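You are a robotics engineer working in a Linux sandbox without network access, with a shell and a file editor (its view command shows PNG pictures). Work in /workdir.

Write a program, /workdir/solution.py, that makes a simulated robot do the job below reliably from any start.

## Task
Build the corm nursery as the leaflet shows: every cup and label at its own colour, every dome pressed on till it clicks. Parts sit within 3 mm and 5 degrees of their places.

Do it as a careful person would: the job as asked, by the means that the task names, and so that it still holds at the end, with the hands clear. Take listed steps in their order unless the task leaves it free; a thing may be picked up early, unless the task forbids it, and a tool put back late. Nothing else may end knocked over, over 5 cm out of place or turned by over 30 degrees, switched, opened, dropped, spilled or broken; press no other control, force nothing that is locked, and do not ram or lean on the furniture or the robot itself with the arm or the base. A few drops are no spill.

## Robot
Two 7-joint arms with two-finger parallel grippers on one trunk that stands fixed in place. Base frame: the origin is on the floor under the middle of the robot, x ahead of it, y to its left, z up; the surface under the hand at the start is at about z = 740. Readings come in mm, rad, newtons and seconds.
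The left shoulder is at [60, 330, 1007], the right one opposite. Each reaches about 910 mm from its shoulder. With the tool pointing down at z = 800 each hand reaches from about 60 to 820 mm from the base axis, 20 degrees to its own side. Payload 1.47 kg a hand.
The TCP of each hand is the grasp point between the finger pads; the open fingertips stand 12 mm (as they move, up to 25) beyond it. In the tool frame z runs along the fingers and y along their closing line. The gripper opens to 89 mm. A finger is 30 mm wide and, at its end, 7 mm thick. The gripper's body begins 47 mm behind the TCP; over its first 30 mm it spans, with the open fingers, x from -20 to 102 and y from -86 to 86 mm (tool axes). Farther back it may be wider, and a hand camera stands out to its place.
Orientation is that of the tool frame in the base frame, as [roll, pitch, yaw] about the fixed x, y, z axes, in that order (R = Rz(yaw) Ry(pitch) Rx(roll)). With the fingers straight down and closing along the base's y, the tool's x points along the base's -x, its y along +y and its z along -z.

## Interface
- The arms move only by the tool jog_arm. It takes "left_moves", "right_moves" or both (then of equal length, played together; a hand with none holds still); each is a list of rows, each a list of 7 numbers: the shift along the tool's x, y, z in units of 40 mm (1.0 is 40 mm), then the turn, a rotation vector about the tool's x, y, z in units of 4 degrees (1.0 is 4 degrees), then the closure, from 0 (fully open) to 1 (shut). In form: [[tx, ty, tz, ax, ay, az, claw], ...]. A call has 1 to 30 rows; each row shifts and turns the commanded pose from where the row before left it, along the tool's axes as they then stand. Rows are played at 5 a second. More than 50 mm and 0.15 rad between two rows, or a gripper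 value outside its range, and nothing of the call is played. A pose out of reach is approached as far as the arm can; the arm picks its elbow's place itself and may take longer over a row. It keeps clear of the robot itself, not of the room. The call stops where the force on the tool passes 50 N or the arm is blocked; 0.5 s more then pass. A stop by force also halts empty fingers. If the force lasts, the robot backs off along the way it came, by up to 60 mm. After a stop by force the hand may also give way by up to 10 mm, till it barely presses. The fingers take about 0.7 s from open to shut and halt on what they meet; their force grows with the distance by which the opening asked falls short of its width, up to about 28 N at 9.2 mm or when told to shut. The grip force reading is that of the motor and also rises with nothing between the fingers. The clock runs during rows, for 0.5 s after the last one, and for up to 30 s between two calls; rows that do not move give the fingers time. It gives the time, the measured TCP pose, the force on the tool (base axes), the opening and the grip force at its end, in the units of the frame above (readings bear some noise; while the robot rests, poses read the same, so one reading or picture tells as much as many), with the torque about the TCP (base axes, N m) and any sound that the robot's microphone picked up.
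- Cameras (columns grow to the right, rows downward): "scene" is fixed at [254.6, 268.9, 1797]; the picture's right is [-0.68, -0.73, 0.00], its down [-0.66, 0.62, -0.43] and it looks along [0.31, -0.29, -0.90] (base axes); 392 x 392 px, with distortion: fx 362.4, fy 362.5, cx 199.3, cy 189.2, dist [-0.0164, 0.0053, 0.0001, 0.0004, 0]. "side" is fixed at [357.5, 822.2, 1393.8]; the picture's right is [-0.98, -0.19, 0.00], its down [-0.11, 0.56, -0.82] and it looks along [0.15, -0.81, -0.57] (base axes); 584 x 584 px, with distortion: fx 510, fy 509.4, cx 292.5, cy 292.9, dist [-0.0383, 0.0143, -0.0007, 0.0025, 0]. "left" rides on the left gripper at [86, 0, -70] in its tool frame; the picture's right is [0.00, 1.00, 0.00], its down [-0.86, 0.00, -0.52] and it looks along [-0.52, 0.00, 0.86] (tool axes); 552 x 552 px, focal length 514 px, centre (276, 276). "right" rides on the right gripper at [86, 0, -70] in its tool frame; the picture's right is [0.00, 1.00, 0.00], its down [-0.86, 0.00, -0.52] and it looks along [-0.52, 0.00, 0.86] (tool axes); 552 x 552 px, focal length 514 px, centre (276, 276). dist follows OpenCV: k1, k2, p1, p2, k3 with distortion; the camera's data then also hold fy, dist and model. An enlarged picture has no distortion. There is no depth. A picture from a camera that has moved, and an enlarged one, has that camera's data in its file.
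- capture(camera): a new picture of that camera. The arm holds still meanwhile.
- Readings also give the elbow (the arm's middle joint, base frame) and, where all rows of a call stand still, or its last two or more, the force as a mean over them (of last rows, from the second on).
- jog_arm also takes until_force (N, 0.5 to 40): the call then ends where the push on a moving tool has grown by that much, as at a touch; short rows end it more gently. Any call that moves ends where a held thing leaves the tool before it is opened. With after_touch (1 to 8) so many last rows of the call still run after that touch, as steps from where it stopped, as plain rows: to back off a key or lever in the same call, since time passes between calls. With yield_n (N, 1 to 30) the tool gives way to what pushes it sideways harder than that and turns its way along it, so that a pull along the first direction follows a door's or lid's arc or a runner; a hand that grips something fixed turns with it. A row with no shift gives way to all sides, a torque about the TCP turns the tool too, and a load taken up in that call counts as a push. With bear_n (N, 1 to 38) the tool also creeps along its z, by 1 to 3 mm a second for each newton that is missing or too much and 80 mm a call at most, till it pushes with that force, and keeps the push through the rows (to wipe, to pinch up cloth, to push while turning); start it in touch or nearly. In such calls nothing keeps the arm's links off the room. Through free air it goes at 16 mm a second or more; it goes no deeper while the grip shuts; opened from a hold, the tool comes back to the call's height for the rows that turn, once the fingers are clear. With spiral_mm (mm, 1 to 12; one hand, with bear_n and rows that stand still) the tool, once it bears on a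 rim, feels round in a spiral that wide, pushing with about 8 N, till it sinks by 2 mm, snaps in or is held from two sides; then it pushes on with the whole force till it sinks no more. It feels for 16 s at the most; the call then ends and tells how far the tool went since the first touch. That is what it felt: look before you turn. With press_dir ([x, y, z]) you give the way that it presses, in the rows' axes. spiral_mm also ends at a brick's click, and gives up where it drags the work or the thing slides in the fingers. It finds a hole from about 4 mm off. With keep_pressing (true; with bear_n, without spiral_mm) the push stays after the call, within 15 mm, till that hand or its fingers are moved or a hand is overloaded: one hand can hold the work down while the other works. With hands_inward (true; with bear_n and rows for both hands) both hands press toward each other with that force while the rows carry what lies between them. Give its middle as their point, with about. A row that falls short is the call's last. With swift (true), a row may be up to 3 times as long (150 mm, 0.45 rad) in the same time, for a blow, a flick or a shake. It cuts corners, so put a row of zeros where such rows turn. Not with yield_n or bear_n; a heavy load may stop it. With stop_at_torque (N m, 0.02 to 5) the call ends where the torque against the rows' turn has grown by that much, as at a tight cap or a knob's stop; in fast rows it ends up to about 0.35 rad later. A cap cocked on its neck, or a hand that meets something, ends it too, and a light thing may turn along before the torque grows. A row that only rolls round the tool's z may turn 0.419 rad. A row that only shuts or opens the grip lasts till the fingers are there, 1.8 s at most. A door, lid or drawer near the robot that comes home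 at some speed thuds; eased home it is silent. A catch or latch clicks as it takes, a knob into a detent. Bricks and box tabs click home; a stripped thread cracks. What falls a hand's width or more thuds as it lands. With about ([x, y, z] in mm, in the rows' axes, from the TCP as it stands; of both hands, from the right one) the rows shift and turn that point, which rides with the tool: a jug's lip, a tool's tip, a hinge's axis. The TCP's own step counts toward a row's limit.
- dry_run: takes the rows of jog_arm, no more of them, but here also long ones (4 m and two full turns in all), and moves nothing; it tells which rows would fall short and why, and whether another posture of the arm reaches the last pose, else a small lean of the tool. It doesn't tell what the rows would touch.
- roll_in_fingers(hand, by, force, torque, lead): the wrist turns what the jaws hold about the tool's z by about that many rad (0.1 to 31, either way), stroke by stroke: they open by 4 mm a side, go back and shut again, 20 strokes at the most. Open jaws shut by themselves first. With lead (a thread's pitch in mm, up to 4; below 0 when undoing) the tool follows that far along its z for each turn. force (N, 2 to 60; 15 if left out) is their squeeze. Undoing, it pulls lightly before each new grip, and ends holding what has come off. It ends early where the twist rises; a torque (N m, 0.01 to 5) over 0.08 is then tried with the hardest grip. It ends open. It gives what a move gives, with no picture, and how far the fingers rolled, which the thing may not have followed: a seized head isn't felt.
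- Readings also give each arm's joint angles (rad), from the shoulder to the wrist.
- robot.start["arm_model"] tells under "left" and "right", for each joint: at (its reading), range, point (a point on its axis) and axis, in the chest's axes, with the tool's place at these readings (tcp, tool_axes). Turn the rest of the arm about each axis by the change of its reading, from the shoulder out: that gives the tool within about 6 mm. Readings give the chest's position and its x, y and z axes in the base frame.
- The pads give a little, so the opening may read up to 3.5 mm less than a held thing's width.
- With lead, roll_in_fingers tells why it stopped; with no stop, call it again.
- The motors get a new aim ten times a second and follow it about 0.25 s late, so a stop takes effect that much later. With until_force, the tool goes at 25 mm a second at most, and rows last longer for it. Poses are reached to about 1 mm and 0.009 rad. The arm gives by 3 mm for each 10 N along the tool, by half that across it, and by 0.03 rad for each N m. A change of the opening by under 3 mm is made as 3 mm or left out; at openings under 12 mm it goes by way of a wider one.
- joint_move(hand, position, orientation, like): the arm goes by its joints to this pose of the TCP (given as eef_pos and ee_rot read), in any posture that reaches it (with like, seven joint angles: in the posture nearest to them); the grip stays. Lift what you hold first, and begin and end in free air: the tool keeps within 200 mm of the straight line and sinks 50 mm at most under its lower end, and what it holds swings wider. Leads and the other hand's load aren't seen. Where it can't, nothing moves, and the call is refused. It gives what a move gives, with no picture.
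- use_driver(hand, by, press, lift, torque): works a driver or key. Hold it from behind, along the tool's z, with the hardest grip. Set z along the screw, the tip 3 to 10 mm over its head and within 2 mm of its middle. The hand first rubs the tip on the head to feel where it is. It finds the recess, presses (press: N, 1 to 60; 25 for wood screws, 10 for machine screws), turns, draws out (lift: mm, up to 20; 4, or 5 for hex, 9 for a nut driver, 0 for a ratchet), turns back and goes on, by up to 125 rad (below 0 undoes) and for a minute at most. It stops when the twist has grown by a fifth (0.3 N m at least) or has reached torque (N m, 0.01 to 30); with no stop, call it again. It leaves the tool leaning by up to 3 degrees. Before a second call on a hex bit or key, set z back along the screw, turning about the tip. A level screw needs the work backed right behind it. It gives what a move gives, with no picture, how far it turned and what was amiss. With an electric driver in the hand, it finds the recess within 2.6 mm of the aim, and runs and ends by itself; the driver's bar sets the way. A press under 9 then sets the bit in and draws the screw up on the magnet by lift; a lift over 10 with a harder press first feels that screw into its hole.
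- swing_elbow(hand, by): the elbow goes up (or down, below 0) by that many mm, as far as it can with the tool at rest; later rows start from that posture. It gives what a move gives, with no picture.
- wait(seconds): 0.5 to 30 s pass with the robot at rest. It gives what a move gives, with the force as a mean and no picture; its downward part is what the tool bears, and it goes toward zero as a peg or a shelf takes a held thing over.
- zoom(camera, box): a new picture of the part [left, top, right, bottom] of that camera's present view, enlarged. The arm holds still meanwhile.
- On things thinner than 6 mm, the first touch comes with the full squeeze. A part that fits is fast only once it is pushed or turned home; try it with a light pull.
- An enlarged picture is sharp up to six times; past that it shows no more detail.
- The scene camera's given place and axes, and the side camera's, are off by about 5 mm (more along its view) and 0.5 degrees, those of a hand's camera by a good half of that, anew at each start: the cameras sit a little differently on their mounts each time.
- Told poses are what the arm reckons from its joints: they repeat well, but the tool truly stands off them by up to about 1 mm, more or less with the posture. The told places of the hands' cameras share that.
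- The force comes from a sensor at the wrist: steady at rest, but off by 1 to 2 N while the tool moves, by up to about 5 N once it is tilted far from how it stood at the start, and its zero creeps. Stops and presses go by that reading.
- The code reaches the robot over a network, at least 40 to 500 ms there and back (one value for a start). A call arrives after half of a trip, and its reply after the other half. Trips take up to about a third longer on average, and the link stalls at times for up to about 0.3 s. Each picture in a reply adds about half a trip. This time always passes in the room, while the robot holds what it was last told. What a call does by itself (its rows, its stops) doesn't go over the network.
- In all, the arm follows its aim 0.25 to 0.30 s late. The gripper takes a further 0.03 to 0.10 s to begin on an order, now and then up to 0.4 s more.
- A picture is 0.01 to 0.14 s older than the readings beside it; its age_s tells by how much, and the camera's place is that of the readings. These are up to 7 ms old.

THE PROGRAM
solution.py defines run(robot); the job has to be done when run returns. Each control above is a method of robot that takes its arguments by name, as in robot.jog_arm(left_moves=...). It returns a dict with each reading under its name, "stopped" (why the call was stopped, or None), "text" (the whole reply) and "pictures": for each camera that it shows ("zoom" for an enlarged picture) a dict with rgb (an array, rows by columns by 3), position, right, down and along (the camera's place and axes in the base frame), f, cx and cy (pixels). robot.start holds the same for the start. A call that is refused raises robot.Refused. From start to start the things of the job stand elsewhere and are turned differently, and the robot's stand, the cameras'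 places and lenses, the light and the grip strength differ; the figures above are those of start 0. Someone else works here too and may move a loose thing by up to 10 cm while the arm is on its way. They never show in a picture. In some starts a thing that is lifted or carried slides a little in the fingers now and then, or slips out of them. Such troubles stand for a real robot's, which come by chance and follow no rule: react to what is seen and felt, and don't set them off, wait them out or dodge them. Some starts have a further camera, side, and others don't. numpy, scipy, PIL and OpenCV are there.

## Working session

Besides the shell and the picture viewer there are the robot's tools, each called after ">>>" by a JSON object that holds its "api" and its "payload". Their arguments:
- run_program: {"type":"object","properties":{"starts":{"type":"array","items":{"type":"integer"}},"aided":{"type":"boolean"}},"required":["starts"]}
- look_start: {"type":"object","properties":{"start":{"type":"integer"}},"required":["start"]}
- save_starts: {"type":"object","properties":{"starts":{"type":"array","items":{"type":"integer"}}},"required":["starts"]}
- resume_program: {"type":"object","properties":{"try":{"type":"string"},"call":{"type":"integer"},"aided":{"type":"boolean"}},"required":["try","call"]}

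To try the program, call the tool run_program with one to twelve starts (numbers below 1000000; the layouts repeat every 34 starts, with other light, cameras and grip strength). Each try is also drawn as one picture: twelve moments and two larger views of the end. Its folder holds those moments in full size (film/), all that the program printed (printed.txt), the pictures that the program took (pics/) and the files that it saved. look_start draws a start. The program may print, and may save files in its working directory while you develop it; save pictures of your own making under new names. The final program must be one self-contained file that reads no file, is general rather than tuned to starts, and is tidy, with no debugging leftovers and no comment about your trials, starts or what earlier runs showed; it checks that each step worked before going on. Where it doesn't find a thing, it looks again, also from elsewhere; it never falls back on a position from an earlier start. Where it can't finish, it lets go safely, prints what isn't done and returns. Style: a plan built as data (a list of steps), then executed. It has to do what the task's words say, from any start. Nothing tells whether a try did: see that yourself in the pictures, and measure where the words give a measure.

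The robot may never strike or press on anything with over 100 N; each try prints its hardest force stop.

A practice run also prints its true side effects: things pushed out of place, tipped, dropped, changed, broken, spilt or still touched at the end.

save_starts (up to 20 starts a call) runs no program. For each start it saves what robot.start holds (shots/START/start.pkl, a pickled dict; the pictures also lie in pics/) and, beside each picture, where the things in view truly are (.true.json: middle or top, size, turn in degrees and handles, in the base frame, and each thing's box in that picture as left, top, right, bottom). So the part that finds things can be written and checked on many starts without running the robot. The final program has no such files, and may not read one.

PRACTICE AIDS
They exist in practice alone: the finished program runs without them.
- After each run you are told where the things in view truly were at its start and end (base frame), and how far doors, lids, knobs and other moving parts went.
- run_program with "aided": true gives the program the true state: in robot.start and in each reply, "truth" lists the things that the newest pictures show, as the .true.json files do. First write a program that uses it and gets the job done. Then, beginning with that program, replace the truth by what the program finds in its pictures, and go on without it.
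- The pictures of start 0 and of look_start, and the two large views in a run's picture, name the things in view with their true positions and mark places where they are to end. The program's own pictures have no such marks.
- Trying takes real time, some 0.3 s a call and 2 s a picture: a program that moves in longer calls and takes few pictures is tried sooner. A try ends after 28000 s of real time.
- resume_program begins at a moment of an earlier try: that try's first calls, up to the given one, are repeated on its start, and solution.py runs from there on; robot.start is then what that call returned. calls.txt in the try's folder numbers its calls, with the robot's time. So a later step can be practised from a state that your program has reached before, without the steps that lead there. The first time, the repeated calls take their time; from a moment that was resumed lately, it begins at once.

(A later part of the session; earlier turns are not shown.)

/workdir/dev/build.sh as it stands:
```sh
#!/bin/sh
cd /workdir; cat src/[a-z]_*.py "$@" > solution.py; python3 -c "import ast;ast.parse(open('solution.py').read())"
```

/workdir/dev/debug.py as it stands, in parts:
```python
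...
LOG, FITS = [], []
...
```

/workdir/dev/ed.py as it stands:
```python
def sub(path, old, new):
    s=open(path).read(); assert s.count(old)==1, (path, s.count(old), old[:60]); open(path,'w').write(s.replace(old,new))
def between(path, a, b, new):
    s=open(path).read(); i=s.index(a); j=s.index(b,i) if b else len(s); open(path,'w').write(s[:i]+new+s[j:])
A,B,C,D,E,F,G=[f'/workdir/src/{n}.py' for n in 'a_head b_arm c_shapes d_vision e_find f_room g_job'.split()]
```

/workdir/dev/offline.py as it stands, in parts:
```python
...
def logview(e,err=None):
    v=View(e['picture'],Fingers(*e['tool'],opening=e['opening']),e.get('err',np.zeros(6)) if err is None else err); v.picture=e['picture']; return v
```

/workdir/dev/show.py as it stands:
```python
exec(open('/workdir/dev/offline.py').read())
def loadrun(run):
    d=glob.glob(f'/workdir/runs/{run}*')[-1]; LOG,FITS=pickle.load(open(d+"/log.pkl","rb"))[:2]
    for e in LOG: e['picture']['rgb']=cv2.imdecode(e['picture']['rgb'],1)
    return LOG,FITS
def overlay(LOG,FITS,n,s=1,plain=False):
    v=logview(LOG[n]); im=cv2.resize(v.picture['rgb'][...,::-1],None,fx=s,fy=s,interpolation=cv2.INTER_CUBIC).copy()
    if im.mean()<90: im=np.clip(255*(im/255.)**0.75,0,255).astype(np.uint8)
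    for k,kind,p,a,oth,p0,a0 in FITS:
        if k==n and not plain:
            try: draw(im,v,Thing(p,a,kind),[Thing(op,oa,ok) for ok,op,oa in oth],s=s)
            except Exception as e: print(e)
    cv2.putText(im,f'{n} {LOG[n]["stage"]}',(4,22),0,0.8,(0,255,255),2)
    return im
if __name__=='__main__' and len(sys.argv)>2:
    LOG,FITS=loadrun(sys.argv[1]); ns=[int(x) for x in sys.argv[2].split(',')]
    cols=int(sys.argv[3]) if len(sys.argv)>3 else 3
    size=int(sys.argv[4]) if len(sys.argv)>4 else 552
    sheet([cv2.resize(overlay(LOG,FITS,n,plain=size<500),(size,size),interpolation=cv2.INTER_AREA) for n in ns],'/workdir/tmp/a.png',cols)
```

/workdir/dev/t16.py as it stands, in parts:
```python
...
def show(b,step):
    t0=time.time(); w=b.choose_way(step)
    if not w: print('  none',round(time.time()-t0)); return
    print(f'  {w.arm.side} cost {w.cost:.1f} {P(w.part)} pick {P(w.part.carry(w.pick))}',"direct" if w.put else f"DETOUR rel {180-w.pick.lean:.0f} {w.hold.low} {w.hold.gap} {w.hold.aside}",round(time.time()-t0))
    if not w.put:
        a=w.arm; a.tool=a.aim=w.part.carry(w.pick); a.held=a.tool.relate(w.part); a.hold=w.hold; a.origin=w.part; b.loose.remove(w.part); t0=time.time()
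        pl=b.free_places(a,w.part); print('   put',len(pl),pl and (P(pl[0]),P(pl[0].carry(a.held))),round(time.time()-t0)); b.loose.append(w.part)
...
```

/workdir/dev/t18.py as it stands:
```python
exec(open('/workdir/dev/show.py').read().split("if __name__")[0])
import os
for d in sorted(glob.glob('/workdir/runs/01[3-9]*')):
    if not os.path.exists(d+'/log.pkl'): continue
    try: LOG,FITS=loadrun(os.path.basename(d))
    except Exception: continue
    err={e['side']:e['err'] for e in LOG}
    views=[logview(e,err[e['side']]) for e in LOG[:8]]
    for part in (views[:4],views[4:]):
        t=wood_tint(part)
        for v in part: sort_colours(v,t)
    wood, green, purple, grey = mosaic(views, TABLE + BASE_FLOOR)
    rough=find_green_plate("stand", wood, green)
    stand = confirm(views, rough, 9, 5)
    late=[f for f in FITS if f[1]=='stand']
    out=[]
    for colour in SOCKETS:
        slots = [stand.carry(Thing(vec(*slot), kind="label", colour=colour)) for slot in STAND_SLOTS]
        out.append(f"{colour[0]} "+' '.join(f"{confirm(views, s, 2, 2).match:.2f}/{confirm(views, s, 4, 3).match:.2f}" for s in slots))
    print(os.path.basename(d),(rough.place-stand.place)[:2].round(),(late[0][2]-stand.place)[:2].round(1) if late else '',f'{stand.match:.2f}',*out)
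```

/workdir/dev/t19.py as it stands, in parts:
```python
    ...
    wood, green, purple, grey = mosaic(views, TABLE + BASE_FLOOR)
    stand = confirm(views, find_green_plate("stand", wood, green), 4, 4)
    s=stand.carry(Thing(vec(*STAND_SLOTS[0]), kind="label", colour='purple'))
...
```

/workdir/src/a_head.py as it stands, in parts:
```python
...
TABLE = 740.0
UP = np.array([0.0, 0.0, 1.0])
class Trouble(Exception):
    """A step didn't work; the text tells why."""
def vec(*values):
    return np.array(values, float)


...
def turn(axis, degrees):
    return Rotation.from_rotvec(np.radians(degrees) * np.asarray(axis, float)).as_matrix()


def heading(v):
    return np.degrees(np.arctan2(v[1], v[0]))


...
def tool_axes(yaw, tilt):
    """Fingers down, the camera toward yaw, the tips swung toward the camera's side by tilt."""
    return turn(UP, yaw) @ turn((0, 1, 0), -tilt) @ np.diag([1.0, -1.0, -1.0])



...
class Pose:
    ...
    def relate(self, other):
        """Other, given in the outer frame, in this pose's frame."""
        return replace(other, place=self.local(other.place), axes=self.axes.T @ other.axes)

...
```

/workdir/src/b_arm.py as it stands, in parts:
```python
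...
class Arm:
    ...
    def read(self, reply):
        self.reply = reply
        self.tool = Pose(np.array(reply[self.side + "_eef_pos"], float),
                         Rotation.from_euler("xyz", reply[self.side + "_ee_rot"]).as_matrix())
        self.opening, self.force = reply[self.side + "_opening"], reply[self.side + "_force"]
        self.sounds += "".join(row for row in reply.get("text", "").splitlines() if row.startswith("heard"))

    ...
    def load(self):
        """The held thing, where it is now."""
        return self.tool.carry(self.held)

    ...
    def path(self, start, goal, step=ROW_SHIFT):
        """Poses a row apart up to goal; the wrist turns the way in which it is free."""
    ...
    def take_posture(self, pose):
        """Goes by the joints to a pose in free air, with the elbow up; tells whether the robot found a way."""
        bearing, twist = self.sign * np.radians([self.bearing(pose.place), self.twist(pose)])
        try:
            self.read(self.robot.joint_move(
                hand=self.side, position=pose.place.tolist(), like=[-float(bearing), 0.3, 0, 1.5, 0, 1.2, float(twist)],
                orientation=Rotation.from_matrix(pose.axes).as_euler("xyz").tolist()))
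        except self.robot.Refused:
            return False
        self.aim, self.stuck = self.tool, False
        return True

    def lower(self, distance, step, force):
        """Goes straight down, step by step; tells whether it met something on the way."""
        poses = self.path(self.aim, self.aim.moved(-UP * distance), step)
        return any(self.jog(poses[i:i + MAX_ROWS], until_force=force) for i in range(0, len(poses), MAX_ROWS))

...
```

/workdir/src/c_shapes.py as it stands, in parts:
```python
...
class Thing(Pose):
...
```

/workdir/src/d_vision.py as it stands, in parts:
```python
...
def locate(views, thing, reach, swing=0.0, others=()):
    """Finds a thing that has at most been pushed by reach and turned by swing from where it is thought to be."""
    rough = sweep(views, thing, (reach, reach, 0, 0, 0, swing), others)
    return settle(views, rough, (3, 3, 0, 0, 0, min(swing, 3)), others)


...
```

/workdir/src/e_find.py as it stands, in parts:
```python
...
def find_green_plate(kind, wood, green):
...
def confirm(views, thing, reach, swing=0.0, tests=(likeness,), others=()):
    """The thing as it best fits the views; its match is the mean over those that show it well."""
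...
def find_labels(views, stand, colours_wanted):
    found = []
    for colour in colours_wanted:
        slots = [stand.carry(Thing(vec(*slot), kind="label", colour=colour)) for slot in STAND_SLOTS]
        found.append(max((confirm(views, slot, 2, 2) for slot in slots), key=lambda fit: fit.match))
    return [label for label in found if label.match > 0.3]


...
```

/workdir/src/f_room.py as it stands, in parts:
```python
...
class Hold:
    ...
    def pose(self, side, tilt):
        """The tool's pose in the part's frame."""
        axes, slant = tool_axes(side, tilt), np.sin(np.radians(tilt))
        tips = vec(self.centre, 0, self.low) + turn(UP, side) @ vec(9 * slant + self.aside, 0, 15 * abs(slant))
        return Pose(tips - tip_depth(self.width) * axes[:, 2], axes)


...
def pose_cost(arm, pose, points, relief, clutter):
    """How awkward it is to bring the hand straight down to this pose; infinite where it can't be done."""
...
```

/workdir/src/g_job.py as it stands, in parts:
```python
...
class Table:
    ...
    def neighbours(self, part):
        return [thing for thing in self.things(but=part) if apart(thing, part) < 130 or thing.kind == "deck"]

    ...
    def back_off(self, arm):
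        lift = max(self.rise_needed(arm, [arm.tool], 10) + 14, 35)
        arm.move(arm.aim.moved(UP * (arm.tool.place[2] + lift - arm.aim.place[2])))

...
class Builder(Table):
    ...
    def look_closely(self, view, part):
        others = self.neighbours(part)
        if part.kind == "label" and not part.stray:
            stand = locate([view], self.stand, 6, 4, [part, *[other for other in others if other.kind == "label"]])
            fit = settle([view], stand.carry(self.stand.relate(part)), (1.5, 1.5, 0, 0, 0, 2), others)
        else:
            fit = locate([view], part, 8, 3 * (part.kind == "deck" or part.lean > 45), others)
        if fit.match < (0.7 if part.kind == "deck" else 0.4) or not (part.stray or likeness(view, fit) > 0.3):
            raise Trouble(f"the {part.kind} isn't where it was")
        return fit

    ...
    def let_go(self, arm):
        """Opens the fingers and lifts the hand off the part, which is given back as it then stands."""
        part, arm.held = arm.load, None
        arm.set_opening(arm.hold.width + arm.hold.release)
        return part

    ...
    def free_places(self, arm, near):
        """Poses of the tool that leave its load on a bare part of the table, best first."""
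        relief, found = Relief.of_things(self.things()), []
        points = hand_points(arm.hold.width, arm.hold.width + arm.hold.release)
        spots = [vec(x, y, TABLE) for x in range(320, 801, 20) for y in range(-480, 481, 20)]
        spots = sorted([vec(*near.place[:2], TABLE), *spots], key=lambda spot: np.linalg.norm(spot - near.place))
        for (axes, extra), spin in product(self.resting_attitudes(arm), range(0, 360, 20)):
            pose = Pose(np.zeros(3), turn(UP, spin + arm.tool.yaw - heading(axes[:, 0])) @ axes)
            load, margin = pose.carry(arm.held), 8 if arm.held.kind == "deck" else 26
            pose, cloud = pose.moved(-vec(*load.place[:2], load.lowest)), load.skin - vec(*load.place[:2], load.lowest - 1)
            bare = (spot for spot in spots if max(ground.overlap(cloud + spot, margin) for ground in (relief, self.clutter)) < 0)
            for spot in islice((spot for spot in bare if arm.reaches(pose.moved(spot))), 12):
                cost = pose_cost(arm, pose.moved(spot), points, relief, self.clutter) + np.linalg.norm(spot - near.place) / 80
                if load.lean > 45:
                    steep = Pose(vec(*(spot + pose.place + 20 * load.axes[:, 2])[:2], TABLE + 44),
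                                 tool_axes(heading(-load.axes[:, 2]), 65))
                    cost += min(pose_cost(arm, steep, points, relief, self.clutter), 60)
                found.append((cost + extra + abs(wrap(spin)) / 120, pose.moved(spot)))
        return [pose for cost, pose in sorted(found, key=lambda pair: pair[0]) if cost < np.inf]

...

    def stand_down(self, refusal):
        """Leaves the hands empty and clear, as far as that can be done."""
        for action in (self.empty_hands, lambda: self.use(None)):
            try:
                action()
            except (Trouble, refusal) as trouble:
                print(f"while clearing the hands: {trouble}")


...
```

```bash
cd /workdir && grep -h -A1 "fit v[0-9]* stand" runs/01[4-9]*/dbg.txt | grep -v "^--" | cut -c1-140; grep -n "fit v[0-9]* stand" runs/019_start45/dbg.txt | cut -c1-30; python3 dev/show.py 019_start45 149,150 2 552
```

```text
    fit v76 stand (625.6 420.1 740.0 yaw 96.7 lean 0.0) d [-0.01  0.38 -0.  ] r [-0.   -0.    0.01] m 0.76
    fit v76 label (595.6 417.0 748.0 yaw 96.5 lean 0.0) d [ 0.49 -0.85 -0.  ] r [ 0.   -0.   -1.21] m 0.70
    fit v79 stand (626.7 420.4 740.0 yaw 96.5 lean 0.0) d [-0.08  0.02 -0.  ] r [-0.   -0.   -0.22] m 0.91
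    fit v79 label (656.7 423.9 748.0 yaw 96.6 lean 0.0) d [ 1.41 -0.8  -0.  ] r [0.  0.  0.2] m 0.97
    fit v68 stand (498.0 400.0 740.0 yaw 58.3 lean 0.0) d [-0.01  0.13  0.  ] r [-0.    0.    0.26] m 0.91
    fit v68 label (472.2 416.2 748.0 yaw 58.2 lean 0.0) d [-0.33  0.3   0.  ] r [-0.   -0.   -0.36] m 0.83
    fit v71 stand (496.7 400.7 740.0 yaw 58.0 lean 0.0) d [-0.05  0.16  0.  ] r [-0.    0.   -0.13] m 0.86
    fit v71 label (523.0 385.3 748.0 yaw 58.2 lean 0.0) d [ 0.22 -0.    0.  ] r [-0.   0.  -0.1] m 0.75
    fit v70 stand (434.8 375.7 740.0 yaw 96.6 lean 0.0) d [ 0.3  0.3 -0. ] r [-0.  0.  0.] m 0.80
    fit v70 label (405.1 372.3 748.0 yaw 97.2 lean 0.0) d [ 0.2 -0.2 -0. ] r [ 0.  -0.   0.3] m 0.88
    fit v73 stand (435.9 375.6 740.0 yaw 97.2 lean 0.0) d [-0.4  0.1 -0. ] r [-0.  -0.  -0.4] m 0.94
    fit v73 label (465.4 379.4 748.0 yaw 97.3 lean 0.0) d [ 0.4 -0.5 -0. ] r [ 0.   0.  -0.4] m 0.86
    fit v149 stand (517.1 418.7 740.0 yaw 96.5 lean 0.0) d [ 0.5 -0.3 -0. ] r [0.  0.  0.1] m 0.77
    fit v149 label (487.8 415.9 748.0 yaw 93.5 lean 0.0) d [-1.  -0.1  0. ] r [ 0.  -0.  -2.4] m 0.28
    fit v162 stand (517.2 419.5 740.0 yaw 96.3 lean 0.0) d [ 0.2 -0.1 -0. ] r [-0.   0.   0.2] m 0.88
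    fit v162 label (487.2 416.3 748.0 yaw 96.2 lean 0.0) d [-0.1  0.2  0. ] r [-0.  -0.   1.1] m 0.73
628:    fit v149 stand (517.1 
661:    fit v162 stand (517.2 
```

View /workdir/tmp/a.png

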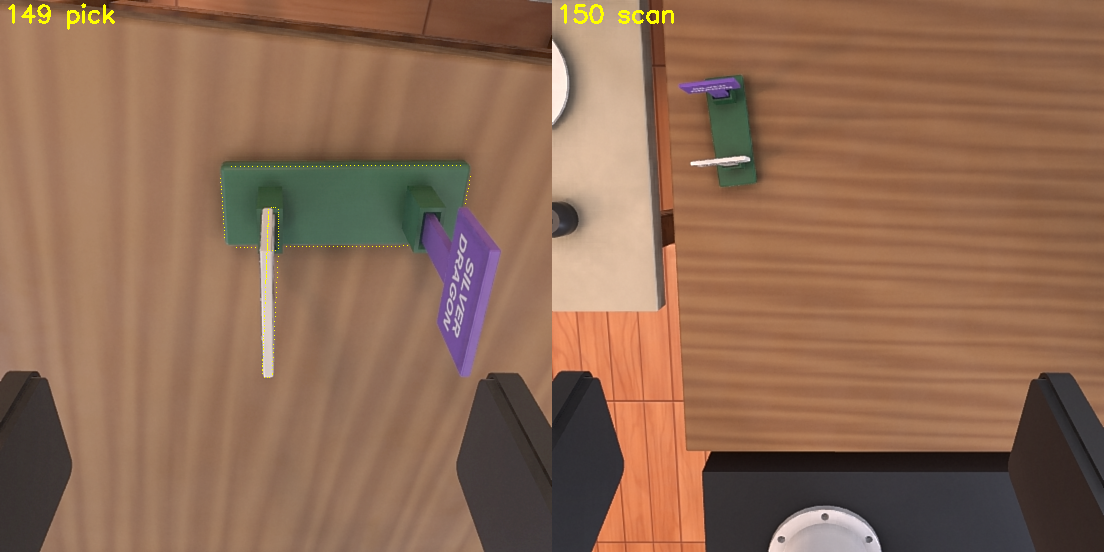

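```bash
cd /workdir && cat > dev/t20.py <<'EOF'
exec(open('/workdir/dev/show.py').read().split("if __name__")[0])
import os
rng=np.random.default_rng(0)
for d in sorted(glob.glob('/workdir/runs/01*')):
    try: LOG,FITS=loadrun(os.path.basename(d))
    except Exception: continue
    for i,f in enumerate(FITS):
        if f[1]=='stand' and i+1<len(FITS) and FITS[i+1][1]=='label' and FITS[i+1][0]==f[0]:
            g=FITS[i+1]; v=logview(LOG[g[0]]); others=[Thing(op,oa,ok) for ok,op,oa in g[4]]
            ref=Thing(g[5],g[6],'label'); out=[]
            for k in range(8):
                guess=replace(ref,place=ref.place+np.r_[rng.uniform(-6,6,2),0],axes=turn(UP,rng.uniform(-3,3))@ref.axes)
                fit=locate([v],guess,8,4,others); r=ref.relate(fit); out.append([*r.place[:2],r.yaw,fit.match])
            out=np.array(out); print(os.path.basename(d),g[0],out.min(0),out.max(0))
EOF
python3 dev/t20.py
```

```text
015_start41 76 [-1.47 -0.38 -1.2   0.71] [-1.39 -0.38 -1.17  0.75]
015_start41 79 [-1.13 -1.32  0.19  0.96] [-1.11 -1.31  0.21  0.96]
016_start46 68 [-2.02  0.45 -0.38  0.98] [-1.99  0.45 -0.35  0.98]
016_start46 71 [-2.56 -0.18 -0.12  0.93] [-2.54 -0.17 -0.08  0.96]
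017_start43 70 [-0.22 -0.18  0.22  0.86] [-0.16 -0.15  0.34  0.89]
017_start43 73 [-0.62 -0.32 -0.39  0.85] [-0.55 -0.31 -0.36  0.87]
019_start45 149 [-0.83 -1.38  0.26  0.51] [-0.    1.74  0.49  0.9 ]
019_start45 162 [0.22 0.05 1.07 0.73] [0.25 0.06 1.11 0.79]
```

```bash
cd /workdir && cat > tmp/e.py <<'EOF'
exec(open('/workdir/dev/ed.py').read())
between(G,'        others = self.neighbours(part)\n        if part.kind == "label"','        if fit.match < (0.7','''        fit = locate([view], part, 8, 4 * (part.kind in ("deck", "label") or part.lean > 45), self.neighbours(part))
''')
sub(G,'find_green_plate("stand", wood, green), 4, 4)','find_green_plate("stand", wood, green), 2, 4)')
sub(E,'confirm(views, slot, 2, 2)','confirm(views, slot, 4, 3)')
sub(E,'label.match > 0.3]','label.match > 0.25]')
between(G,'                    steep = Pose(','                found.append((cost','''                    regrip = Pose(vec(*(spot + pose.place)[:2], TABLE + 34), tool_axes(heading(load.axes[:, 2]), -35))
                    cost += min(pose_cost(arm, regrip, points, relief, self.clutter), 60)
''')
between(G,'    def stand_down(self, refusal):','\n\ndef run','''    def release(self, arm):
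        """Lowers a part that couldn't be set down in a better place till it rests on something, and lets go."""
        if arm.held:
            arm.lower(arm.load.lowest - TABLE + 8, 3.0, 3.0)
            self.let_go(arm)
            self.back_off(arm)

    def stand_down(self, refusal):
        """Leaves the hands empty and clear, as far as that can be done."""
        for action, *arguments in ((self.empty_hands,), *[(self.release, arm) for arm in self.arms], (self.use, None)):
            try:
                action(*arguments)
            except (Trouble, refusal) as trouble:
                print(f"while clearing the hands: {trouble}")
''')
sub(B,'''        self.aim, self.stuck = self.tool, False
        return True''','''        self.aim, self.stuck = self.tool, False
        if self.reply["stopped"]:
            raise Trouble(f"the {self.side} arm was stopped: {self.reply['stopped']}")
        return True''')
EOF
python3 tmp/e.py && python3 dev/t18.py >/dev/null 2>&1; sed -i 's/confirm(views, rough, 9, 5)/confirm(views, rough, 2, 4)/' dev/t18.py; python3 dev/t18.py; sed -i 's/^DROP_CHANCE.*/DROP_CHANCE = {"leg": 0.1, "deck": 0.5, "cup": 0.15, "dome": 0.25, "label": 0.6}/' dev/drops.py; dev/build.sh dev/debug.py dev/drops.py
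```

```text
014_start8 [1. 0.]  0.90 w 0.00/0.00 0.97/0.96 p 0.66/0.66 0.00/0.00
015_start41 [2. 1.] [1.2 0.8] 0.88 w 0.00/0.00 0.72/0.73 p 0.70/0.71 0.00/0.00
015_start42 [-0. -0.]  0.92 w 0.00/0.00 0.97/0.97 p 0.68/0.69 0.00/0.00
015_start8 [-0. -1.]  0.90 w 0.00/0.00 0.97/0.96 p 0.66/0.66 0.00/0.00
016_start43 [-0. -0.]  0.85 w 0.00/0.00 0.63/0.63 p 0.88/0.90 0.00/0.00
016_start44 [-1.  0.]  0.83 w 0.00/0.00 0.77/0.79 p 0.45/0.46 0.00/0.00
016_start45 [2. 1.]  0.83 w 0.00/0.00 0.65/0.68 p 0.66/0.65 0.00/0.00
016_start46 [ 2. -1.] [1.8 1.3] 0.87 w 0.00/0.00 0.65/0.67 p 0.82/0.81 0.00/0.00
016_start47 [-0. -1.]  0.85 w 0.00/0.00 0.76/0.76 p 0.67/0.65 0.00/0.00
016_start48 [ 1. -0.]  0.87 w 0.00/0.00 0.91/0.91 p 0.63/0.61 0.00/0.00
017_start43 [ 0. -1.] [-0.8  0.8] 0.83 w 0.00/0.00 0.65/0.65 p 0.91/0.91 0.00/0.00
017_start44 [1. 0.]  0.83 w 0.00/0.00 0.81/0.82 p 0.46/0.45 0.00/0.00
017_start45 [-1. -1.]  0.84 w 0.00/0.00 0.75/0.75 p 0.65/0.65 0.00/0.00
018_start44 [-0.  0.]  0.83 w 0.00/0.00 0.80/0.78 p 0.50/0.51 0.00/0.00
018_start45 [ 1. -1.]  0.84 w 0.00/0.00 0.73/0.74 p 0.67/0.67 0.00/0.00
018_start49 [-0.  0.]  0.77 w 0.00/0.00 0.72/0.73 p 0.76/0.76 0.00/0.00
019_start44 [-1.  1.]  0.83 w 0.00/0.00 0.79/0.80 p 0.45/0.45 0.00/0.00
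019_start45 [ 2. -1.] [ 1.2 -0.3] 0.82 w 0.00/0.00 0.65/0.66 p 0.65/0.69 0.00/0.00
019_start49 [2. 0.]  0.81 w 0.00/0.00 0.71/0.71 p 0.76/0.75 0.00/0.00
019_start51 [ 1. -0.]  0.79 w 0.00/0.00 0.68/0.70 p 0.67/0.68 0.00/0.00
```

>>> {"api": "run_program", "payload": {"starts": [52,53,54,55]}}

```text
start 52: the program ran to its end; ended at 1599 s after 838 calls; force stops 0; side effects: none; picture: runs/020_start52/film.png
truly, at the start (base frame, mm): nursery base middle [403.0, 4.0, 750.0], turned -170.0 degrees; deck leg middle [326.0, -179.0, 760.0], turned -44.0 degrees; deck leg middle [729.0, -353.0, 760.0], turned -129.0 degrees; deck leg middle [407.0, -220.0, 760.0], turned -45.0 degrees; deck leg middle [405.0, -134.0, 760.0], turned -169.0 degrees; cup deck middle [706.0, 43.0, 754.0], turned -96.0 degrees; white corm cup middle [372.0, 255.0, 776.0], turned 91.0 degrees; white corm cup middle [455.0, 241.0, 776.0], turned 32.0 degrees; white corm cup middle [686.0, 238.0, 776.0], turned 156.0 degrees; white name label middle [603.0, 449.0, 787.0], turned -83.0 degrees; purple corm cup middle [418.0, 380.0, 776.0], turned 147.0 degrees; purple corm cup middle [571.0, 177.0, 776.0], turned 18.0 degrees; purple corm cup middle [771.0, 345.0, 776.0], turned -60.0 degrees; purple name label middle [662.0, 457.0, 787.0], turned -83.0 degrees; clear dome middle [512.0, -161.0, 767.0], turned 54.0 degrees; clear dome middle [604.0, -155.0, 767.0], turned 94.0 degrees
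truly, at the end (base frame, mm): nursery base middle [403.0, 5.0, 750.0], turned -171.0 degrees; deck leg middle [531.0, -29.0, 766.0], turned -14.0 degrees; deck leg middle [292.0, -68.0, 766.0], turned -48.0 degrees; deck leg middle [514.0, 78.0, 766.0], turned -147.0 degrees; deck leg middle [275.0, 39.0, 766.0], turned 128.0 degrees; cup deck middle [404.0, 6.0, 791.0], turned -171.0 degrees; white corm cup middle [310.0, 28.0, 789.0], turned 65.0 degrees; white corm cup middle [378.0, 39.0, 789.0], turned 21.0 degrees; white corm cup middle [447.0, 50.0, 789.0], turned 156.0 degrees; white name label middle [501.0, 50.0, 820.0], turned -171.0 degrees; purple corm cup middle [390.0, -33.0, 789.0], turned -165.0 degrees; purple corm cup middle [459.0, -22.0, 789.0], turned -2.0 degrees; purple corm cup middle [321.0, -44.0, 789.0], turned 2.0 degrees; purple name label middle [707.0, -30.0, 741.0], turned -103.0 degrees; clear dome middle [321.0, -44.0, 822.0], turned 67.0 degrees; clear dome middle [390.0, -33.0, 822.0], turned 103.0 degrees
leg 1 on its peg: test drop
leg 2 on its peg: the right arm was stopped: stopped in row 12 (right hand): the held thing left the tool; the commanded pose is now the measured one
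leg 2 on its peg: the leg doesn't show in its seat
dome on white cup 1: test drop
dome on purple cup 3: test drop
purple label in its socket: test drop
purple label in its socket: there is no room to set the label down
purple label in its socket: there is no room to set the label down
purple label in its socket: there is no room to set the label down
purple label in its socket: there is no room to set the label down
purple label in its socket: there is no room to set the label down
purple label in its socket: there is no room to set the label down
purple label in its socket: there is no room to set the label down
while clearing the hands: there is no room to set the label down
Not done: purple label in its socket; look over the finished nursery

start 53: the program ran to its end; ended at 1901 s after 824 calls; force stops 0; side effects: none; picture: runs/020_start53/film.png
truly, at the start (base frame, mm): nursery base middle [451.0, 111.0, 750.0], turned 179.0 degrees; deck leg middle [436.0, -6.0, 760.0], turned -44.0 degrees; deck leg middle [543.0, -13.0, 760.0], turned 179.0 degrees; deck leg middle [562.0, -298.0, 760.0], turned 70.0 degrees; deck leg middle [293.0, -136.0, 760.0], turned -135.0 degrees; cup deck middle [722.0, 50.0, 754.0], turned -90.0 degrees; white corm cup middle [468.0, 255.0, 776.0], turned 102.0 degrees; white corm cup middle [605.0, 337.0, 776.0], turned 130.0 degrees; white corm cup middle [706.0, 277.0, 776.0], turned 136.0 degrees; white name label middle [439.0, 455.0, 787.0], turned -114.0 degrees; purple corm cup middle [449.0, 343.0, 776.0], turned -180.0 degrees; purple corm cup middle [575.0, 244.0, 776.0], turned -164.0 degrees; purple corm cup middle [621.0, 423.0, 776.0], turned -125.0 degrees; purple name label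 middle [494.0, 431.0, 787.0], turned -114.0 degrees; clear dome middle [509.0, -102.0, 767.0], turned 56.0 degrees; clear dome middle [595.0, -61.0, 767.0], turned 172.0 degrees
truly, at the end (base frame, mm): nursery base middle [451.0, 111.0, 750.0], turned 179.0 degrees; deck leg middle [571.0, 56.0, 766.0], turned -34.0 degrees; deck leg middle [329.0, 58.0, 766.0], turned -162.0 degrees; deck leg middle [331.0, 167.0, 766.0], turned 120.0 degrees; deck leg middle [573.0, 164.0, 766.0], turned -96.0 degrees; cup deck middle [452.0, 111.0, 791.0], turned 179.0 degrees; white corm cup middle [363.0, 148.0, 789.0], turned 81.0 degrees; white corm cup middle [433.0, 147.0, 789.0], turned 100.0 degrees; white corm cup middle [503.0, 147.0, 789.0], turned 168.0 degrees; white name label middle [439.0, 455.0, 787.0], turned -114.0 degrees; purple corm cup middle [362.0, 76.0, 789.0], turned -140.0 degrees; purple corm cup middle [432.0, 75.0, 789.0], turned -124.0 degrees; purple corm cup middle [502.0, 74.0, 789.0], turned -165.0 degrees; purple name label middle [494.0, 431.0, 787.0], turned -114.0 degrees; clear dome middle [509.0, -102.0, 767.0], turned 56.0 degrees; clear dome middle [595.0, -61.0, 767.0], turned 172.0 degrees
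white cup 1 in its ring: test drop
dome on white cup 1: test drop
dome on white cup 1: a dome wasn't found
dome on white cup 1: no hand gets both to a dome and to its seat
dome on white cup 1: no hand gets both to a dome and to its seat
dome on white cup 1: no hand gets both to a dome and to its seat
dome on white cup 1: no hand gets both to a dome and to its seat
dome on white cup 1: a dome wasn't found
dome on white cup 1: no hand gets both to a dome and to its seat
Not done: dome on white cup 1; dome on white cup 2; dome on white cup 3; dome on purple cup 1; dome on purple cup 2; dome on purple cup 3; white label in its socket; purple label in its socket; look over the finished nursery

start 54: the program ran to its end; ended at 1807 s after 859 calls; force stops 0; side effects: none; picture: runs/020_start54/film.png
truly, at the start (base frame, mm): nursery base middle [534.0, -6.0, 750.0], turned -94.0 degrees; deck leg middle [447.0, -251.0, 760.0], turned 52.0 degrees; deck leg middle [394.0, -131.0, 760.0], turned 6.0 degrees; deck leg middle [660.0, -407.0, 760.0], turned 173.0 degrees; deck leg middle [734.0, -282.0, 760.0], turned 75.0 degrees; cup deck middle [723.0, 21.0, 754.0], turned -89.0 degrees; white corm cup middle [443.0, 196.0, 776.0], turned 56.0 degrees; white corm cup middle [618.0, 299.0, 776.0], turned 107.0 degrees; white corm cup middle [797.0, 263.0, 776.0], turned 69.0 degrees; white name label middle [456.0, 374.0, 787.0], turned -77.0 degrees; purple corm cup middle [525.0, 281.0, 776.0], turned 169.0 degrees; purple corm cup middle [700.0, 210.0, 776.0], turned -164.0 degrees; purple corm cup middle [712.0, 286.0, 776.0], turned -90.0 degrees; purple name label middle [515.0, 387.0, 787.0], turned -77.0 degrees; clear dome middle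 [526.0, -205.0, 767.0], turned 96.0 degrees; clear dome middle [611.0, -208.0, 767.0], turned 85.0 degrees
truly, at the end (base frame, mm): nursery base middle [534.0, -6.0, 750.0], turned -94.0 degrees; deck leg middle [580.0, -130.0, 766.0], turned 68.0 degrees; deck leg middle [596.0, 111.0, 766.0], turned 129.0 degrees; deck leg middle [473.0, -123.0, 766.0], turned 80.0 degrees; cup deck middle [535.0, -6.0, 791.0], turned -94.0 degrees; white corm cup middle [498.0, -23.0, 789.0], turned 102.0 degrees; white corm cup middle [502.0, 46.0, 789.0], turned 43.0 degrees; white corm cup middle [494.0, -93.0, 789.0], turned 155.0 degrees; white name label middle [456.0, 374.0, 787.0], turned -77.0 degrees; purple corm cup middle [565.0, -98.0, 789.0], turned 125.0 degrees; purple corm cup middle [570.0, -28.0, 789.0], turned 152.0 degrees; purple corm cup middle [575.0, 42.0, 789.0], turned -84.0 degrees; purple name label middle [515.0, 387.0, 787.0], turned -77.0 degrees; clear dome middle [525.0, -207.0, 767.0], turned 95.0 degrees; clear dome middle [612.0, -209.0, 767.0], turned 84.0 degrees; clear dome middle [701.0, -207.0, 767.0], turned 131.0 degrees
deck on the legs: the deck isn't where it was
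dome on white cup 1: test drop
dome on white cup 2: test drop
dome on white cup 2: a dome wasn't found
dome on white cup 2: a dome wasn't found
dome on white cup 2: a dome wasn't found
dome on white cup 2: a dome wasn't found
dome on white cup 2: a dome wasn't found
dome on white cup 2: a dome wasn't found
dome on white cup 2: a dome wasn't found
Not done: dome on white cup 2; dome on white cup 3; dome on purple cup 1; dome on purple cup 2; dome on purple cup 3; white label in its socket; purple label in its socket; look over the finished nursery

start 55: the program ran to its end; ended at 577 s after 267 calls; force stops 0; side effects: none; picture: runs/020_start55/film.png
truly, at the start (base frame, mm): nursery base middle [552.0, 6.0, 750.0], turned -91.0 degrees; deck leg middle [427.0, -355.0, 760.0], turned 35.0 degrees; deck leg middle [649.0, -378.0, 760.0], turned -50.0 degrees; deck leg middle [718.0, -242.0, 760.0], turned -28.0 degrees; deck leg middle [677.0, -297.0, 760.0], turned -121.0 degrees; cup deck middle [722.0, 0.0, 754.0], turned -90.0 degrees; white corm cup middle [396.0, 48.0, 776.0], turned -146.0 degrees; white corm cup middle [596.0, 304.0, 776.0], turned 126.0 degrees; white corm cup middle [696.0, 194.0, 776.0], turned 107.0 degrees; white name label middle [443.0, 352.0, 787.0], turned -75.0 degrees; purple corm cup middle [408.0, 247.0, 776.0], turned -174.0 degrees; purple corm cup middle [597.0, 211.0, 776.0], turned -113.0 degrees; purple corm cup middle [687.0, 340.0, 776.0], turned -101.0 degrees; purple name label middle [501.0, 368.0, 787.0], turned -75.0 degrees; clear dome middle [348.0, -85.0, 767.0], turned 172.0 degrees; clear dome middle [545.0, -193.0, 767.0], turned -8.0 degrees
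truly, at the end (base frame, mm): nursery base middle [552.0, 6.0, 750.0], turned -91.0 degrees; deck leg middle [454.0, 74.0, 748.0], turned 88.0 degrees; deck leg middle [496.0, -114.0, 766.0], turned -69.0 degrees; deck leg middle [607.0, 127.0, 766.0], turned -106.0 degrees; deck leg middle [604.0, -115.0, 766.0], turned -121.0 degrees; cup deck middle [722.0, 0.0, 754.0], turned -90.0 degrees; white corm cup middle [396.0, 48.0, 776.0], turned -146.0 degrees; white corm cup middle [596.0, 304.0, 776.0], turned 126.0 degrees; white corm cup middle [696.0, 194.0, 776.0], turned 107.0 degrees; white name label middle [443.0, 352.0, 787.0], turned -75.0 degrees; purple corm cup middle [408.0, 247.0, 776.0], turned -174.0 degrees; purple corm cup middle [597.0, 211.0, 776.0], turned -113.0 degrees; purple corm cup middle [687.0, 340.0, 776.0], turned -101.0 degrees; purple name label middle [501.0, 368.0, 787.0], turned -75.0 degrees; clear dome middle [348.0, -85.0, 767.0], turned 172.0 degrees; clear dome middle [545.0, -193.0, 767.0], turned -8.0 degrees
leg 4 on its peg: test drop
leg 4 on its peg: the left arm was stopped: stopped in row 19 (left hand): the held thing left the tool; the commanded pose is now the measured one
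leg 4 on its peg: there is no room to set the leg down
leg 4 on its peg: there is no room to set the leg down
leg 4 on its peg: there is no room to set the leg down
leg 4 on its peg: there is no room to set the leg down
leg 4 on its peg: there is no room to set the leg down
leg 4 on its peg: there is no room to set the leg down
while clearing the hands: there is no room to set the leg down
Not done: leg 4 on its peg; deck on the legs; white cup 1 in its ring; white cup 2 in its ring; white cup 3 in its ring; purple cup 1 in its ring; purple cup 2 in its ring; purple cup 3 in its ring; dome on white cup 1; dome on white cup 2; dome on white cup 3; dome on purple cup 1; dome on purple cup 2; dome on purple cup 3; white label in its socket; purple label in its socket; look over the finished nursery
```

```bash
cd /workdir && n=$(grep -n "DROP leg" runs/020_start55/dbg.txt | head -1 | cut -d: -f1); tail -n +$n runs/020_start55/dbg.txt | cut -c1-210 | head -90
```

```text
DROP leg at (442.2 -230.5 799.6 yaw 13.0 lean 0.4)
    t255 3r  (443.1 -230.3 836.4 yaw 13.1 lean 0.1) off [-0.4 -0.3 -0.3] F [0.3, 0.0, 0.0] op 0.0 
!! put: test drop
empty_hands 
    t257 3r  (443.1 -230.3 836.4 yaw 13.1 lean 0.1) off [-0.4 -0.3 -0.3] F [0.2, 0.2, 0.1] op 7.9 
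scan 
    t267 3r  (521.2 619.7 1109.5 yaw 20.3 lean 0.0) off [ 0.8 -0.1 -0.6] F [0.3, -0.5, 0.4] op 88.8 
    t273 3r  (415.2 330.6 1154.0 yaw -0.4 lean 20.8) off [0.2 0.4 0.1] F [-0.7, -0.3, -0.4] op 88.8 
    t279 3r  (680.0 330.4 1146.5 yaw 0.0 lean 30.1) off [-0.3  0.2  0.1] F [-1.7, 0.0, -0.8] op 88.8 
  look 28 left (670.4 50.3 1146.3 yaw -0.2 lean 30.0) q[0.6 0.3 -0.1 1.3 -0.2 1.1 0.6]
    t284 3r  (670.4 50.3 1146.3 yaw -0.2 lean 30.0) off [-0.1  0.2 -0. ] F [-1.2, -0.1, -0.8] op 88.8 
    t291 3r  (415.0 49.9 1153.6 yaw 0.1 lean 21.0) off [ 0.1 -0.1 -0.1] F [-0.9, -0.4, -0.7] op 88.8 
    t297 3r  (519.0 -620.6 1110.3 yaw -20.2 lean 0.4) off [-0.6 -0.2  0.3] F [0.4, 0.2, 0.2] op 88.8 
    t303 3r  (414.9 -330.4 1154.6 yaw -0.1 lean 21.0) off [ 0.1 -0.2  0.5] F [0.7, 0.2, 0.5] op 88.8 
    t309 3r  (680.1 -329.9 1146.3 yaw -0.0 lean 30.1) off [-0.3  0.1 -0. ] F [0.8, 0.0, 0.2] op 88.8 
  look 32 right (670.3 -48.4 1146.5 yaw -0.1 lean 30.2) q[0.6 0.3 -0.1 1.3 -0.2 1.1 0.6]
    t316 3r  (670.4 -48.5 1146.6 yaw -0.1 lean 30.2) off [-0.   0.9  0.2] F [0.8, 0.1, 0.4] op 88.8 
take_stock 
base 552,7 0.62; stand 473,361 0.80; deck 722,-0 0.87; cupw 697,195 0.75; cupw 597,304 0.73; cupp 599,212 0.68; cupw 397,48 0.66; cupp 688,341 0.61; cupp 408,247 0.60; leg 435,-293 0.77; dome 486,-329 0.63; dom
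inspect 
    t333 3r  (414.2 -51.0 1153.3 yaw -0.0 lean 21.1) off [-0.4 -0.6 -0.4] F [0.8, 0.2, 0.5] op 88.8 
    t340 3r  (519.8 619.4 1110.3 yaw 20.0 lean 0.2) off [ 0.  -0.4  0.3] F [0.6, -0.3, 0.5] op 88.8 
  look 34 left (540.6 -29.9 1002.8 yaw -108.2 lean 12.0) q[0.5 0.4 0.1 1.4 0.2 1.3 -1.4]
  look 35 left (505.5 37.8 998.1 yaw -33.1 lean 35.9) q[0.4 -0.1 0.2 2.4 0.1 0.3 -0.1]
  look 36 left (581.0 32.6 1002.4 yaw 41.5 lean 12.2) q[0.4 0.4 0.3 1.5 -0.3 1.3 1.5]
  look 37 left (613.4 -34.4 993.5 yaw -33.1 lean 3.1) q[0.3 0.7 0.5 1.0 -0.3 1.4 0.2]
    fit v34+ base (552.0 6.1 740.0 yaw 89.3 lean 0.0) d [0.1 0.5 0. ] r [-0.  -0.  -0.1] m 0.69
    fit v34+ leg (604.6 -115.7 746.3 yaw 89.3 lean 0.6) d [ 0.2 -0.   0.3] r [-0.6 -0.1 -0. ] m 0.64
    fit v34+ leg (496.1 -114.1 745.8 yaw 89.3 lean 0.7) d [-0.4 -0.5 -0.2] r [-0.5  0.5  0. ] m 0.65
    fit v34+ leg (607.6 126.4 746.2 yaw 89.3 lean 0.6) d [0.  0.  0.2] r [-0.1 -0.6  0. ] m 0.70
choose_way ['leg 4 on its peg']
  left cost 4.0 (435.0 -292.6 740.0 yaw 0.0 lean 0.0) pick (429.9 -290.7 781.6 yaw -20.0 lean 20.0) direct
pick 
  look 38 left (429.3 -290.4 826.5 yaw -20.0 lean 19.6) q[0.9 0.9 0.3 1.3 -0.6 0.9 1.1]
    fit v38 leg (433.5 -291.7 740.0 yaw 0.0 lean 0.0) d [ 0.1 -0.2 -0. ] r [0. 0. 0.] m 0.89
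    t366 3r  (428.6 -289.8 826.8 yaw -20.0 lean 20.0) off [0.2 0.  0.2] F [-1.0, -0.2, -0.7] op 34.0 
    t369 9r unti5.0 (427.8 -289.7 781.1 yaw -20.0 lean 20.0) off [-0.7  0.1 -0.6] F [-0.9, -0.2, -0.5] op 34.0 
    t370 3r  (427.9 -289.6 781.3 yaw -20.0 lean 20.0) off [-0.6  0.2 -0.4] F [-0.9, -0.2, -0.3] op 15.6 
put 
    t375 22r  (474.8 114.7 825.5 yaw 29.2 lean 20.2) off [-0.8  0.4 10.2] F [-0.2, 0.0, -0.5] op 0.0 ['stopped in row 19 (left hand): the held thing left the tool; the commanded pose is now the measured one'][0
!! put: the left arm was stopped: stopped in row 19 (left hand): the held thing left the tool; the commanded pose is now the measured one
empty_hands 
    t376 3r  (474.8 114.7 825.6 yaw 29.1 lean 20.2) off [0.  0.  0.1] F [-0.2, -0.3, -0.6] op 7.9 
scan 
    t386 3r  (415.7 329.6 1154.1 yaw 0.0 lean 21.1) off [ 0.6 -0.2  0.2] F [-0.8, -0.2, -0.6] op 88.8 
  look 40 left (679.8 331.1 1146.3 yaw 0.0 lean 30.0) q[-0.0 0.1 -0.0 1.6 0.0 0.9 -0.0]
    t392 3r  (679.8 331.1 1146.3 yaw 0.0 lean 30.0) off [-0.4  0.7 -0. ] F [-1.2, 0.2, -0.9] op 88.8 
    t397 3r  (670.0 50.2 1146.4 yaw 0.1 lean 30.0) off [-0.3  0.1  0. ] F [-1.4, 0.0, -1.2] op 88.8 
    t402 3r  (415.0 49.9 1153.9 yaw -0.1 lean 20.7) off [ 0.1 -0.1  0. ] F [-0.5, -0.1, -0.6] op 88.8 
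    t410 3r  (519.6 -620.7 1110.1 yaw -20.1 lean 0.1) off [-0.3 -0.5  0.1] F [0.4, 0.4, 0.1] op 88.8 
    t416 3r  (414.6 -330.6 1154.0 yaw 0.0 lean 20.9) off [-0.1 -0.4  0.1] F [0.7, 0.2, 0.5] op 88.8 
  look 44 right (680.5 -329.9 1146.3 yaw 0.2 lean 30.4) q[-0.0 0.1 0.0 1.6 -0.0 0.9 0.0]
    t421 3r  (680.5 -329.9 1146.3 yaw 0.2 lean 30.4) off [-0.   0.1 -0. ] F [0.6, 0.0, 0.4] op 88.8 
    t428 3r  (669.7 -49.8 1146.1 yaw 0.0 lean 29.9) off [-0.5  0.1 -0.2] F [0.9, 0.0, 0.5] op 88.8 
take_stock 
base 552,7 0.65; stand 473,360 0.78; deck 722,0 0.86; cupw 596,304 0.74; cupw 396,47 0.73; cupw 696,194 0.72; cupp 408,247 0.66; cupp 598,211 0.65; cupp 687,340 0.59; dome 348,-84 0.64; dome 485,-329 0.64; dome
inspect 
    t446 3r  (415.3 -49.6 1152.6 yaw 0.1 lean 21.0) off [ 0.3  0.2 -0.8] F [0.6, 0.1, 0.3] op 88.8 
    t452 3r  (519.5 620.4 1109.7 yaw 20.3 lean 0.1) off [-0.2  0.2 -0.2] F [0.9, -0.3, 0.1] op 88.8 
  look 47 left (539.4 -29.8 1003.1 yaw -108.3 lean 12.1) q[0.5 0.4 0.1 1.5 0.2 1.3 -1.4]
  look 48 left (504.4 37.2 998.0 yaw -33.2 lean 35.6) q[0.4 -0.1 0.2 2.4 0.1 0.3 -0.1]
  look 49 left (580.8 33.1 1002.6 yaw 41.7 lean 12.0) q[0.3 0.4 0.3 1.5 -0.3 1.3 1.5]
  look 50 left (613.4 -32.9 993.8 yaw -33.0 lean 2.9) q[0.3 0.7 0.5 1.0 -0.3 1.4 0.2]
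    fit v47+ base (552.1 6.0 740.0 yaw 89.3 lean 0.0) d [0.3 0.3 0. ] r [-0.   0.  -0.1] m 0.71
    fit v47+ leg (605.0 -115.2 746.7 yaw 89.3 lean 0.8) d [ 0.5 -0.2  0.7] r [-0.3 -0.7  0. ] m 0.65
    fit v47+ leg (496.2 -113.8 745.6 yaw 89.3 lean 0.6) d [-0.3 -0.2 -0.4] r [-0.   0.6 -0. ] m 0.62
    fit v47+ leg (607.2 126.7 746.4 yaw 89.3 lean 0.4) d [0.6 0.4 0.4] r [ 0.3 -0.3  0. ] m 0.65
search ['leg']
   hints [(460, 76, 747, 0.85), (534, -558, 750, 0.41), (780, -600, 747, 0.31)]
  look 51 left (458.5 70.8 878.3 yaw -107.3 lean 11.8) q[-0.4 0.2 0.9 2.2 0.1 0.8 -1.4]
  look 52 left (441.8 87.7 876.5 yaw -32.7 lean 24.1) q[-0.5 -0.2 1.1 2.6 0.6 0.3 -0.4]
  look 53 left (463.9 79.8 877.6 yaw 42.7 lean 12.0) q[-1.2 -0.7 1.7 2.2 0.6 0.9 0.9]
  look 54 left (488.1 58.5 873.7 yaw -32.5 lean 0.1) q[-1.6 -0.4 2.1 2.0 0.5 1.0 -0.3]
   hints [(460, 76, 750, 0.83)]
   pose from [460.  76. 750.] 6s
    fit v51+ leg (475.7 75.2 749.2 yaw -2.7 lean 91.5) d [15.7 -0.8 -0.8] r [-127.6    3.   124.3] m 0.67
choose_way ['leg 4 on its peg']
  right cost 65.1 (475.7 75.2 749.2 yaw -2.7 lean 91.5) pick (449.4 76.4 766.6 yaw 177.3 lean 1.5) DETOUR rel 90 low 11 gap 18 aside 0.0
pick 
    t509 3r  (520.4 -619.4 1110.5 yaw -20.2 lean 0.1) off [0.3 0.3 0.4] F [0.3, 0.4, 0.2] op 88.8 
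  look 55 right (450.5 75.7 837.9 yaw 177.2 lean 1.5) q[0.8 0.4 0.0 1.8 -0.0 0.8 -2.3]
    fit v55 leg (475.0 75.7 749.2 yaw -2.2 lean 91.5) d [ 0.4 -0.1 -0. ] r [ 0.  -0.  -0.5] m 0.80
    t517 3r  (449.2 77.1 837.9 yaw 178.2 lean 1.5) off [ 0.6  0.4 -0.3] F [0.4, 0.3, 0.3] op 34.0 
    t521 13r unti5.0 (449.1 76.8 774.4 yaw 178.2 lean 1.5) off [ 0.3 -0.1 -0. ] F [0.4, 0.2, 0.5] op 34.0 
    t523 10r unti3.0 (449.9 76.4 764.8 yaw 178.2 lean 1.5) off [ 1.1 -0.5  4.4] F [0.5, 0.3, 0.6] op 34.0 ['touch']
    t525 3r  (449.8 76.5 765.3 yaw 178.2 lean 1.5) off [-0.1  0.1  0.5] F [0.6, 0.6, 1.7] op 16.1 
set_down 
!! set_down: there is no room to set the leg down
empty_hands 
set_down 
```

```bash
cd /workdir && n=$(grep -n "DROP label" runs/020_start52/dbg.txt | head -1 | cut -d: -f1); tail -n +$n runs/020_start52/dbg.txt | grep -v "^    fit\|^  look" | cut -c1-210 | head -40
```

```text
DROP label at (488.3 -7.0 864.1 yaw -171.0 lean 0.2)
    t1425 3r  (488.7 -6.5 946.8 yaw 9.0 lean 0.3) off [-0.2  0.7 -0.4] F [0.3, -0.2, 0.4] op 0.0 
!! put: test drop
empty_hands 
    t1427 3r  (488.7 -6.5 946.8 yaw 9.0 lean 0.3) off [-0.2  0.7 -0.4] F [0.4, -0.1, 0.3] op 8.1 
scan 
    t1436 3r  (414.1 330.1 1153.8 yaw 0.0 lean 21.1) off [-0.4  0.   0. ] F [-0.1, -0.2, 0.8] op 88.4 
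    t1441 3r  (680.1 329.9 1146.8 yaw 0.2 lean 30.0) off [-0.3 -0.1  0.3] F [0.3, 0.3, 0.7] op 88.4 
    t1445 3r  (670.9 51.1 1147.5 yaw 0.3 lean 30.1) off [0.2 0.7 0.7] F [0.4, 0.0, 0.7] op 88.4 
    t1450 3r  (415.2 50.7 1153.0 yaw 0.2 lean 21.0) off [ 0.2  0.4 -0.5] F [0.1, 0.3, 0.5] op 88.4 
    t1457 3r  (520.2 -619.7 1109.8 yaw -20.3 lean 0.3) off [ 0.   0.1 -0.1] F [-1.5, -0.2, 0.4] op 88.4 
    t1462 3r  (415.3 -330.6 1153.6 yaw -0.2 lean 21.0) off [ 0.3 -0.4 -0.1] F [-1.8, -0.4, 1.0] op 88.4 
    t1468 3r  (680.7 -329.6 1146.1 yaw 0.2 lean 30.2) off [ 0.1  0.2 -0.2] F [-1.8, -0.8, 1.1] op 88.4 
    t1473 3r  (671.7 -50.8 1146.7 yaw -0.2 lean 29.9) off [ 0.7 -0.5  0.2] F [-1.9, -0.8, 0.9] op 88.4 
take_stock 
base 406,8 0.82; stand 636,455 0.87
inspect 
    t1482 3r  (415.7 -49.6 1153.7 yaw 0.0 lean 20.6) off [ 0.5  0.2 -0.1] F [-1.8, -0.8, 0.6] op 88.4 
    t1487 3r  (519.2 620.0 1109.7 yaw 20.1 lean 0.1) off [-0.7 -0.2 -0.4] F [0.4, -0.3, 0.2] op 88.4 
search ['label', 'purple']
   hints [(684, -28, 742, 0.6)]
    t1512 3r  (466.8 -50.7 1020.2 yaw -43.0 lean 0.1) off [-0.9 -0.5  0.2] F [-0.4, 0.1, 0.6] op 88.4 
posture left [-1.6 -0.4 2.2 1.5 0.4 1.4 -0.2] -> [-0.6 0.3 -0.0 1.3 0.0 1.6 -0.2] True None
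    t1518 3r  (520.5 -619.6 1109.9 yaw -19.9 lean 0.4) off [ 0.3  0.2 -0.1] F [-1.7, -0.7, 0.4] op 88.4 
   hints [(684, -28, 742, 0.66)]
   pose from [684. -28. 742.] 8s
choose_way ['purple label in its socket']
  right cost 79.9 (742.7 -42.7 742.1 yaw -103.1 lean 90.2) pick (677.7 -27.6 769.4 yaw -13.6 lean 30.2) DETOUR rel 60 low 42 gap 18 aside 0.0
pick 
    t1551 3r  (677.7 -27.4 814.2 yaw -13.7 lean 30.1) off [-0.2 -0.1 -0.1] F [-1.9, -1.4, 1.3] op 61.4 
    t1553 8r unti5.0 (677.4 -27.7 776.6 yaw -13.7 lean 30.1) off [-0.4 -0.3 -0.7] F [-1.9, -1.4, 1.2] op 61.4 
    t1556 10r unti3.0 (677.7 -27.8 766.3 yaw -13.7 lean 30.1) off [-0.1 -0.4  3. ] F [-2.1, -1.3, 1.8] op 61.4 ['touch']
    t1557 3r  (678.8 -27.0 769.1 yaw -13.8 lean 30.2) off [1.1 0.8 2.8] F [-1.5, -1.2, 4.7] op 44.0 
set_down 
!! set_down: there is no room to set the label down
empty_hands 
set_down 
!! set_down: there is no room to set the label down
empty_hands 
set_down 
```

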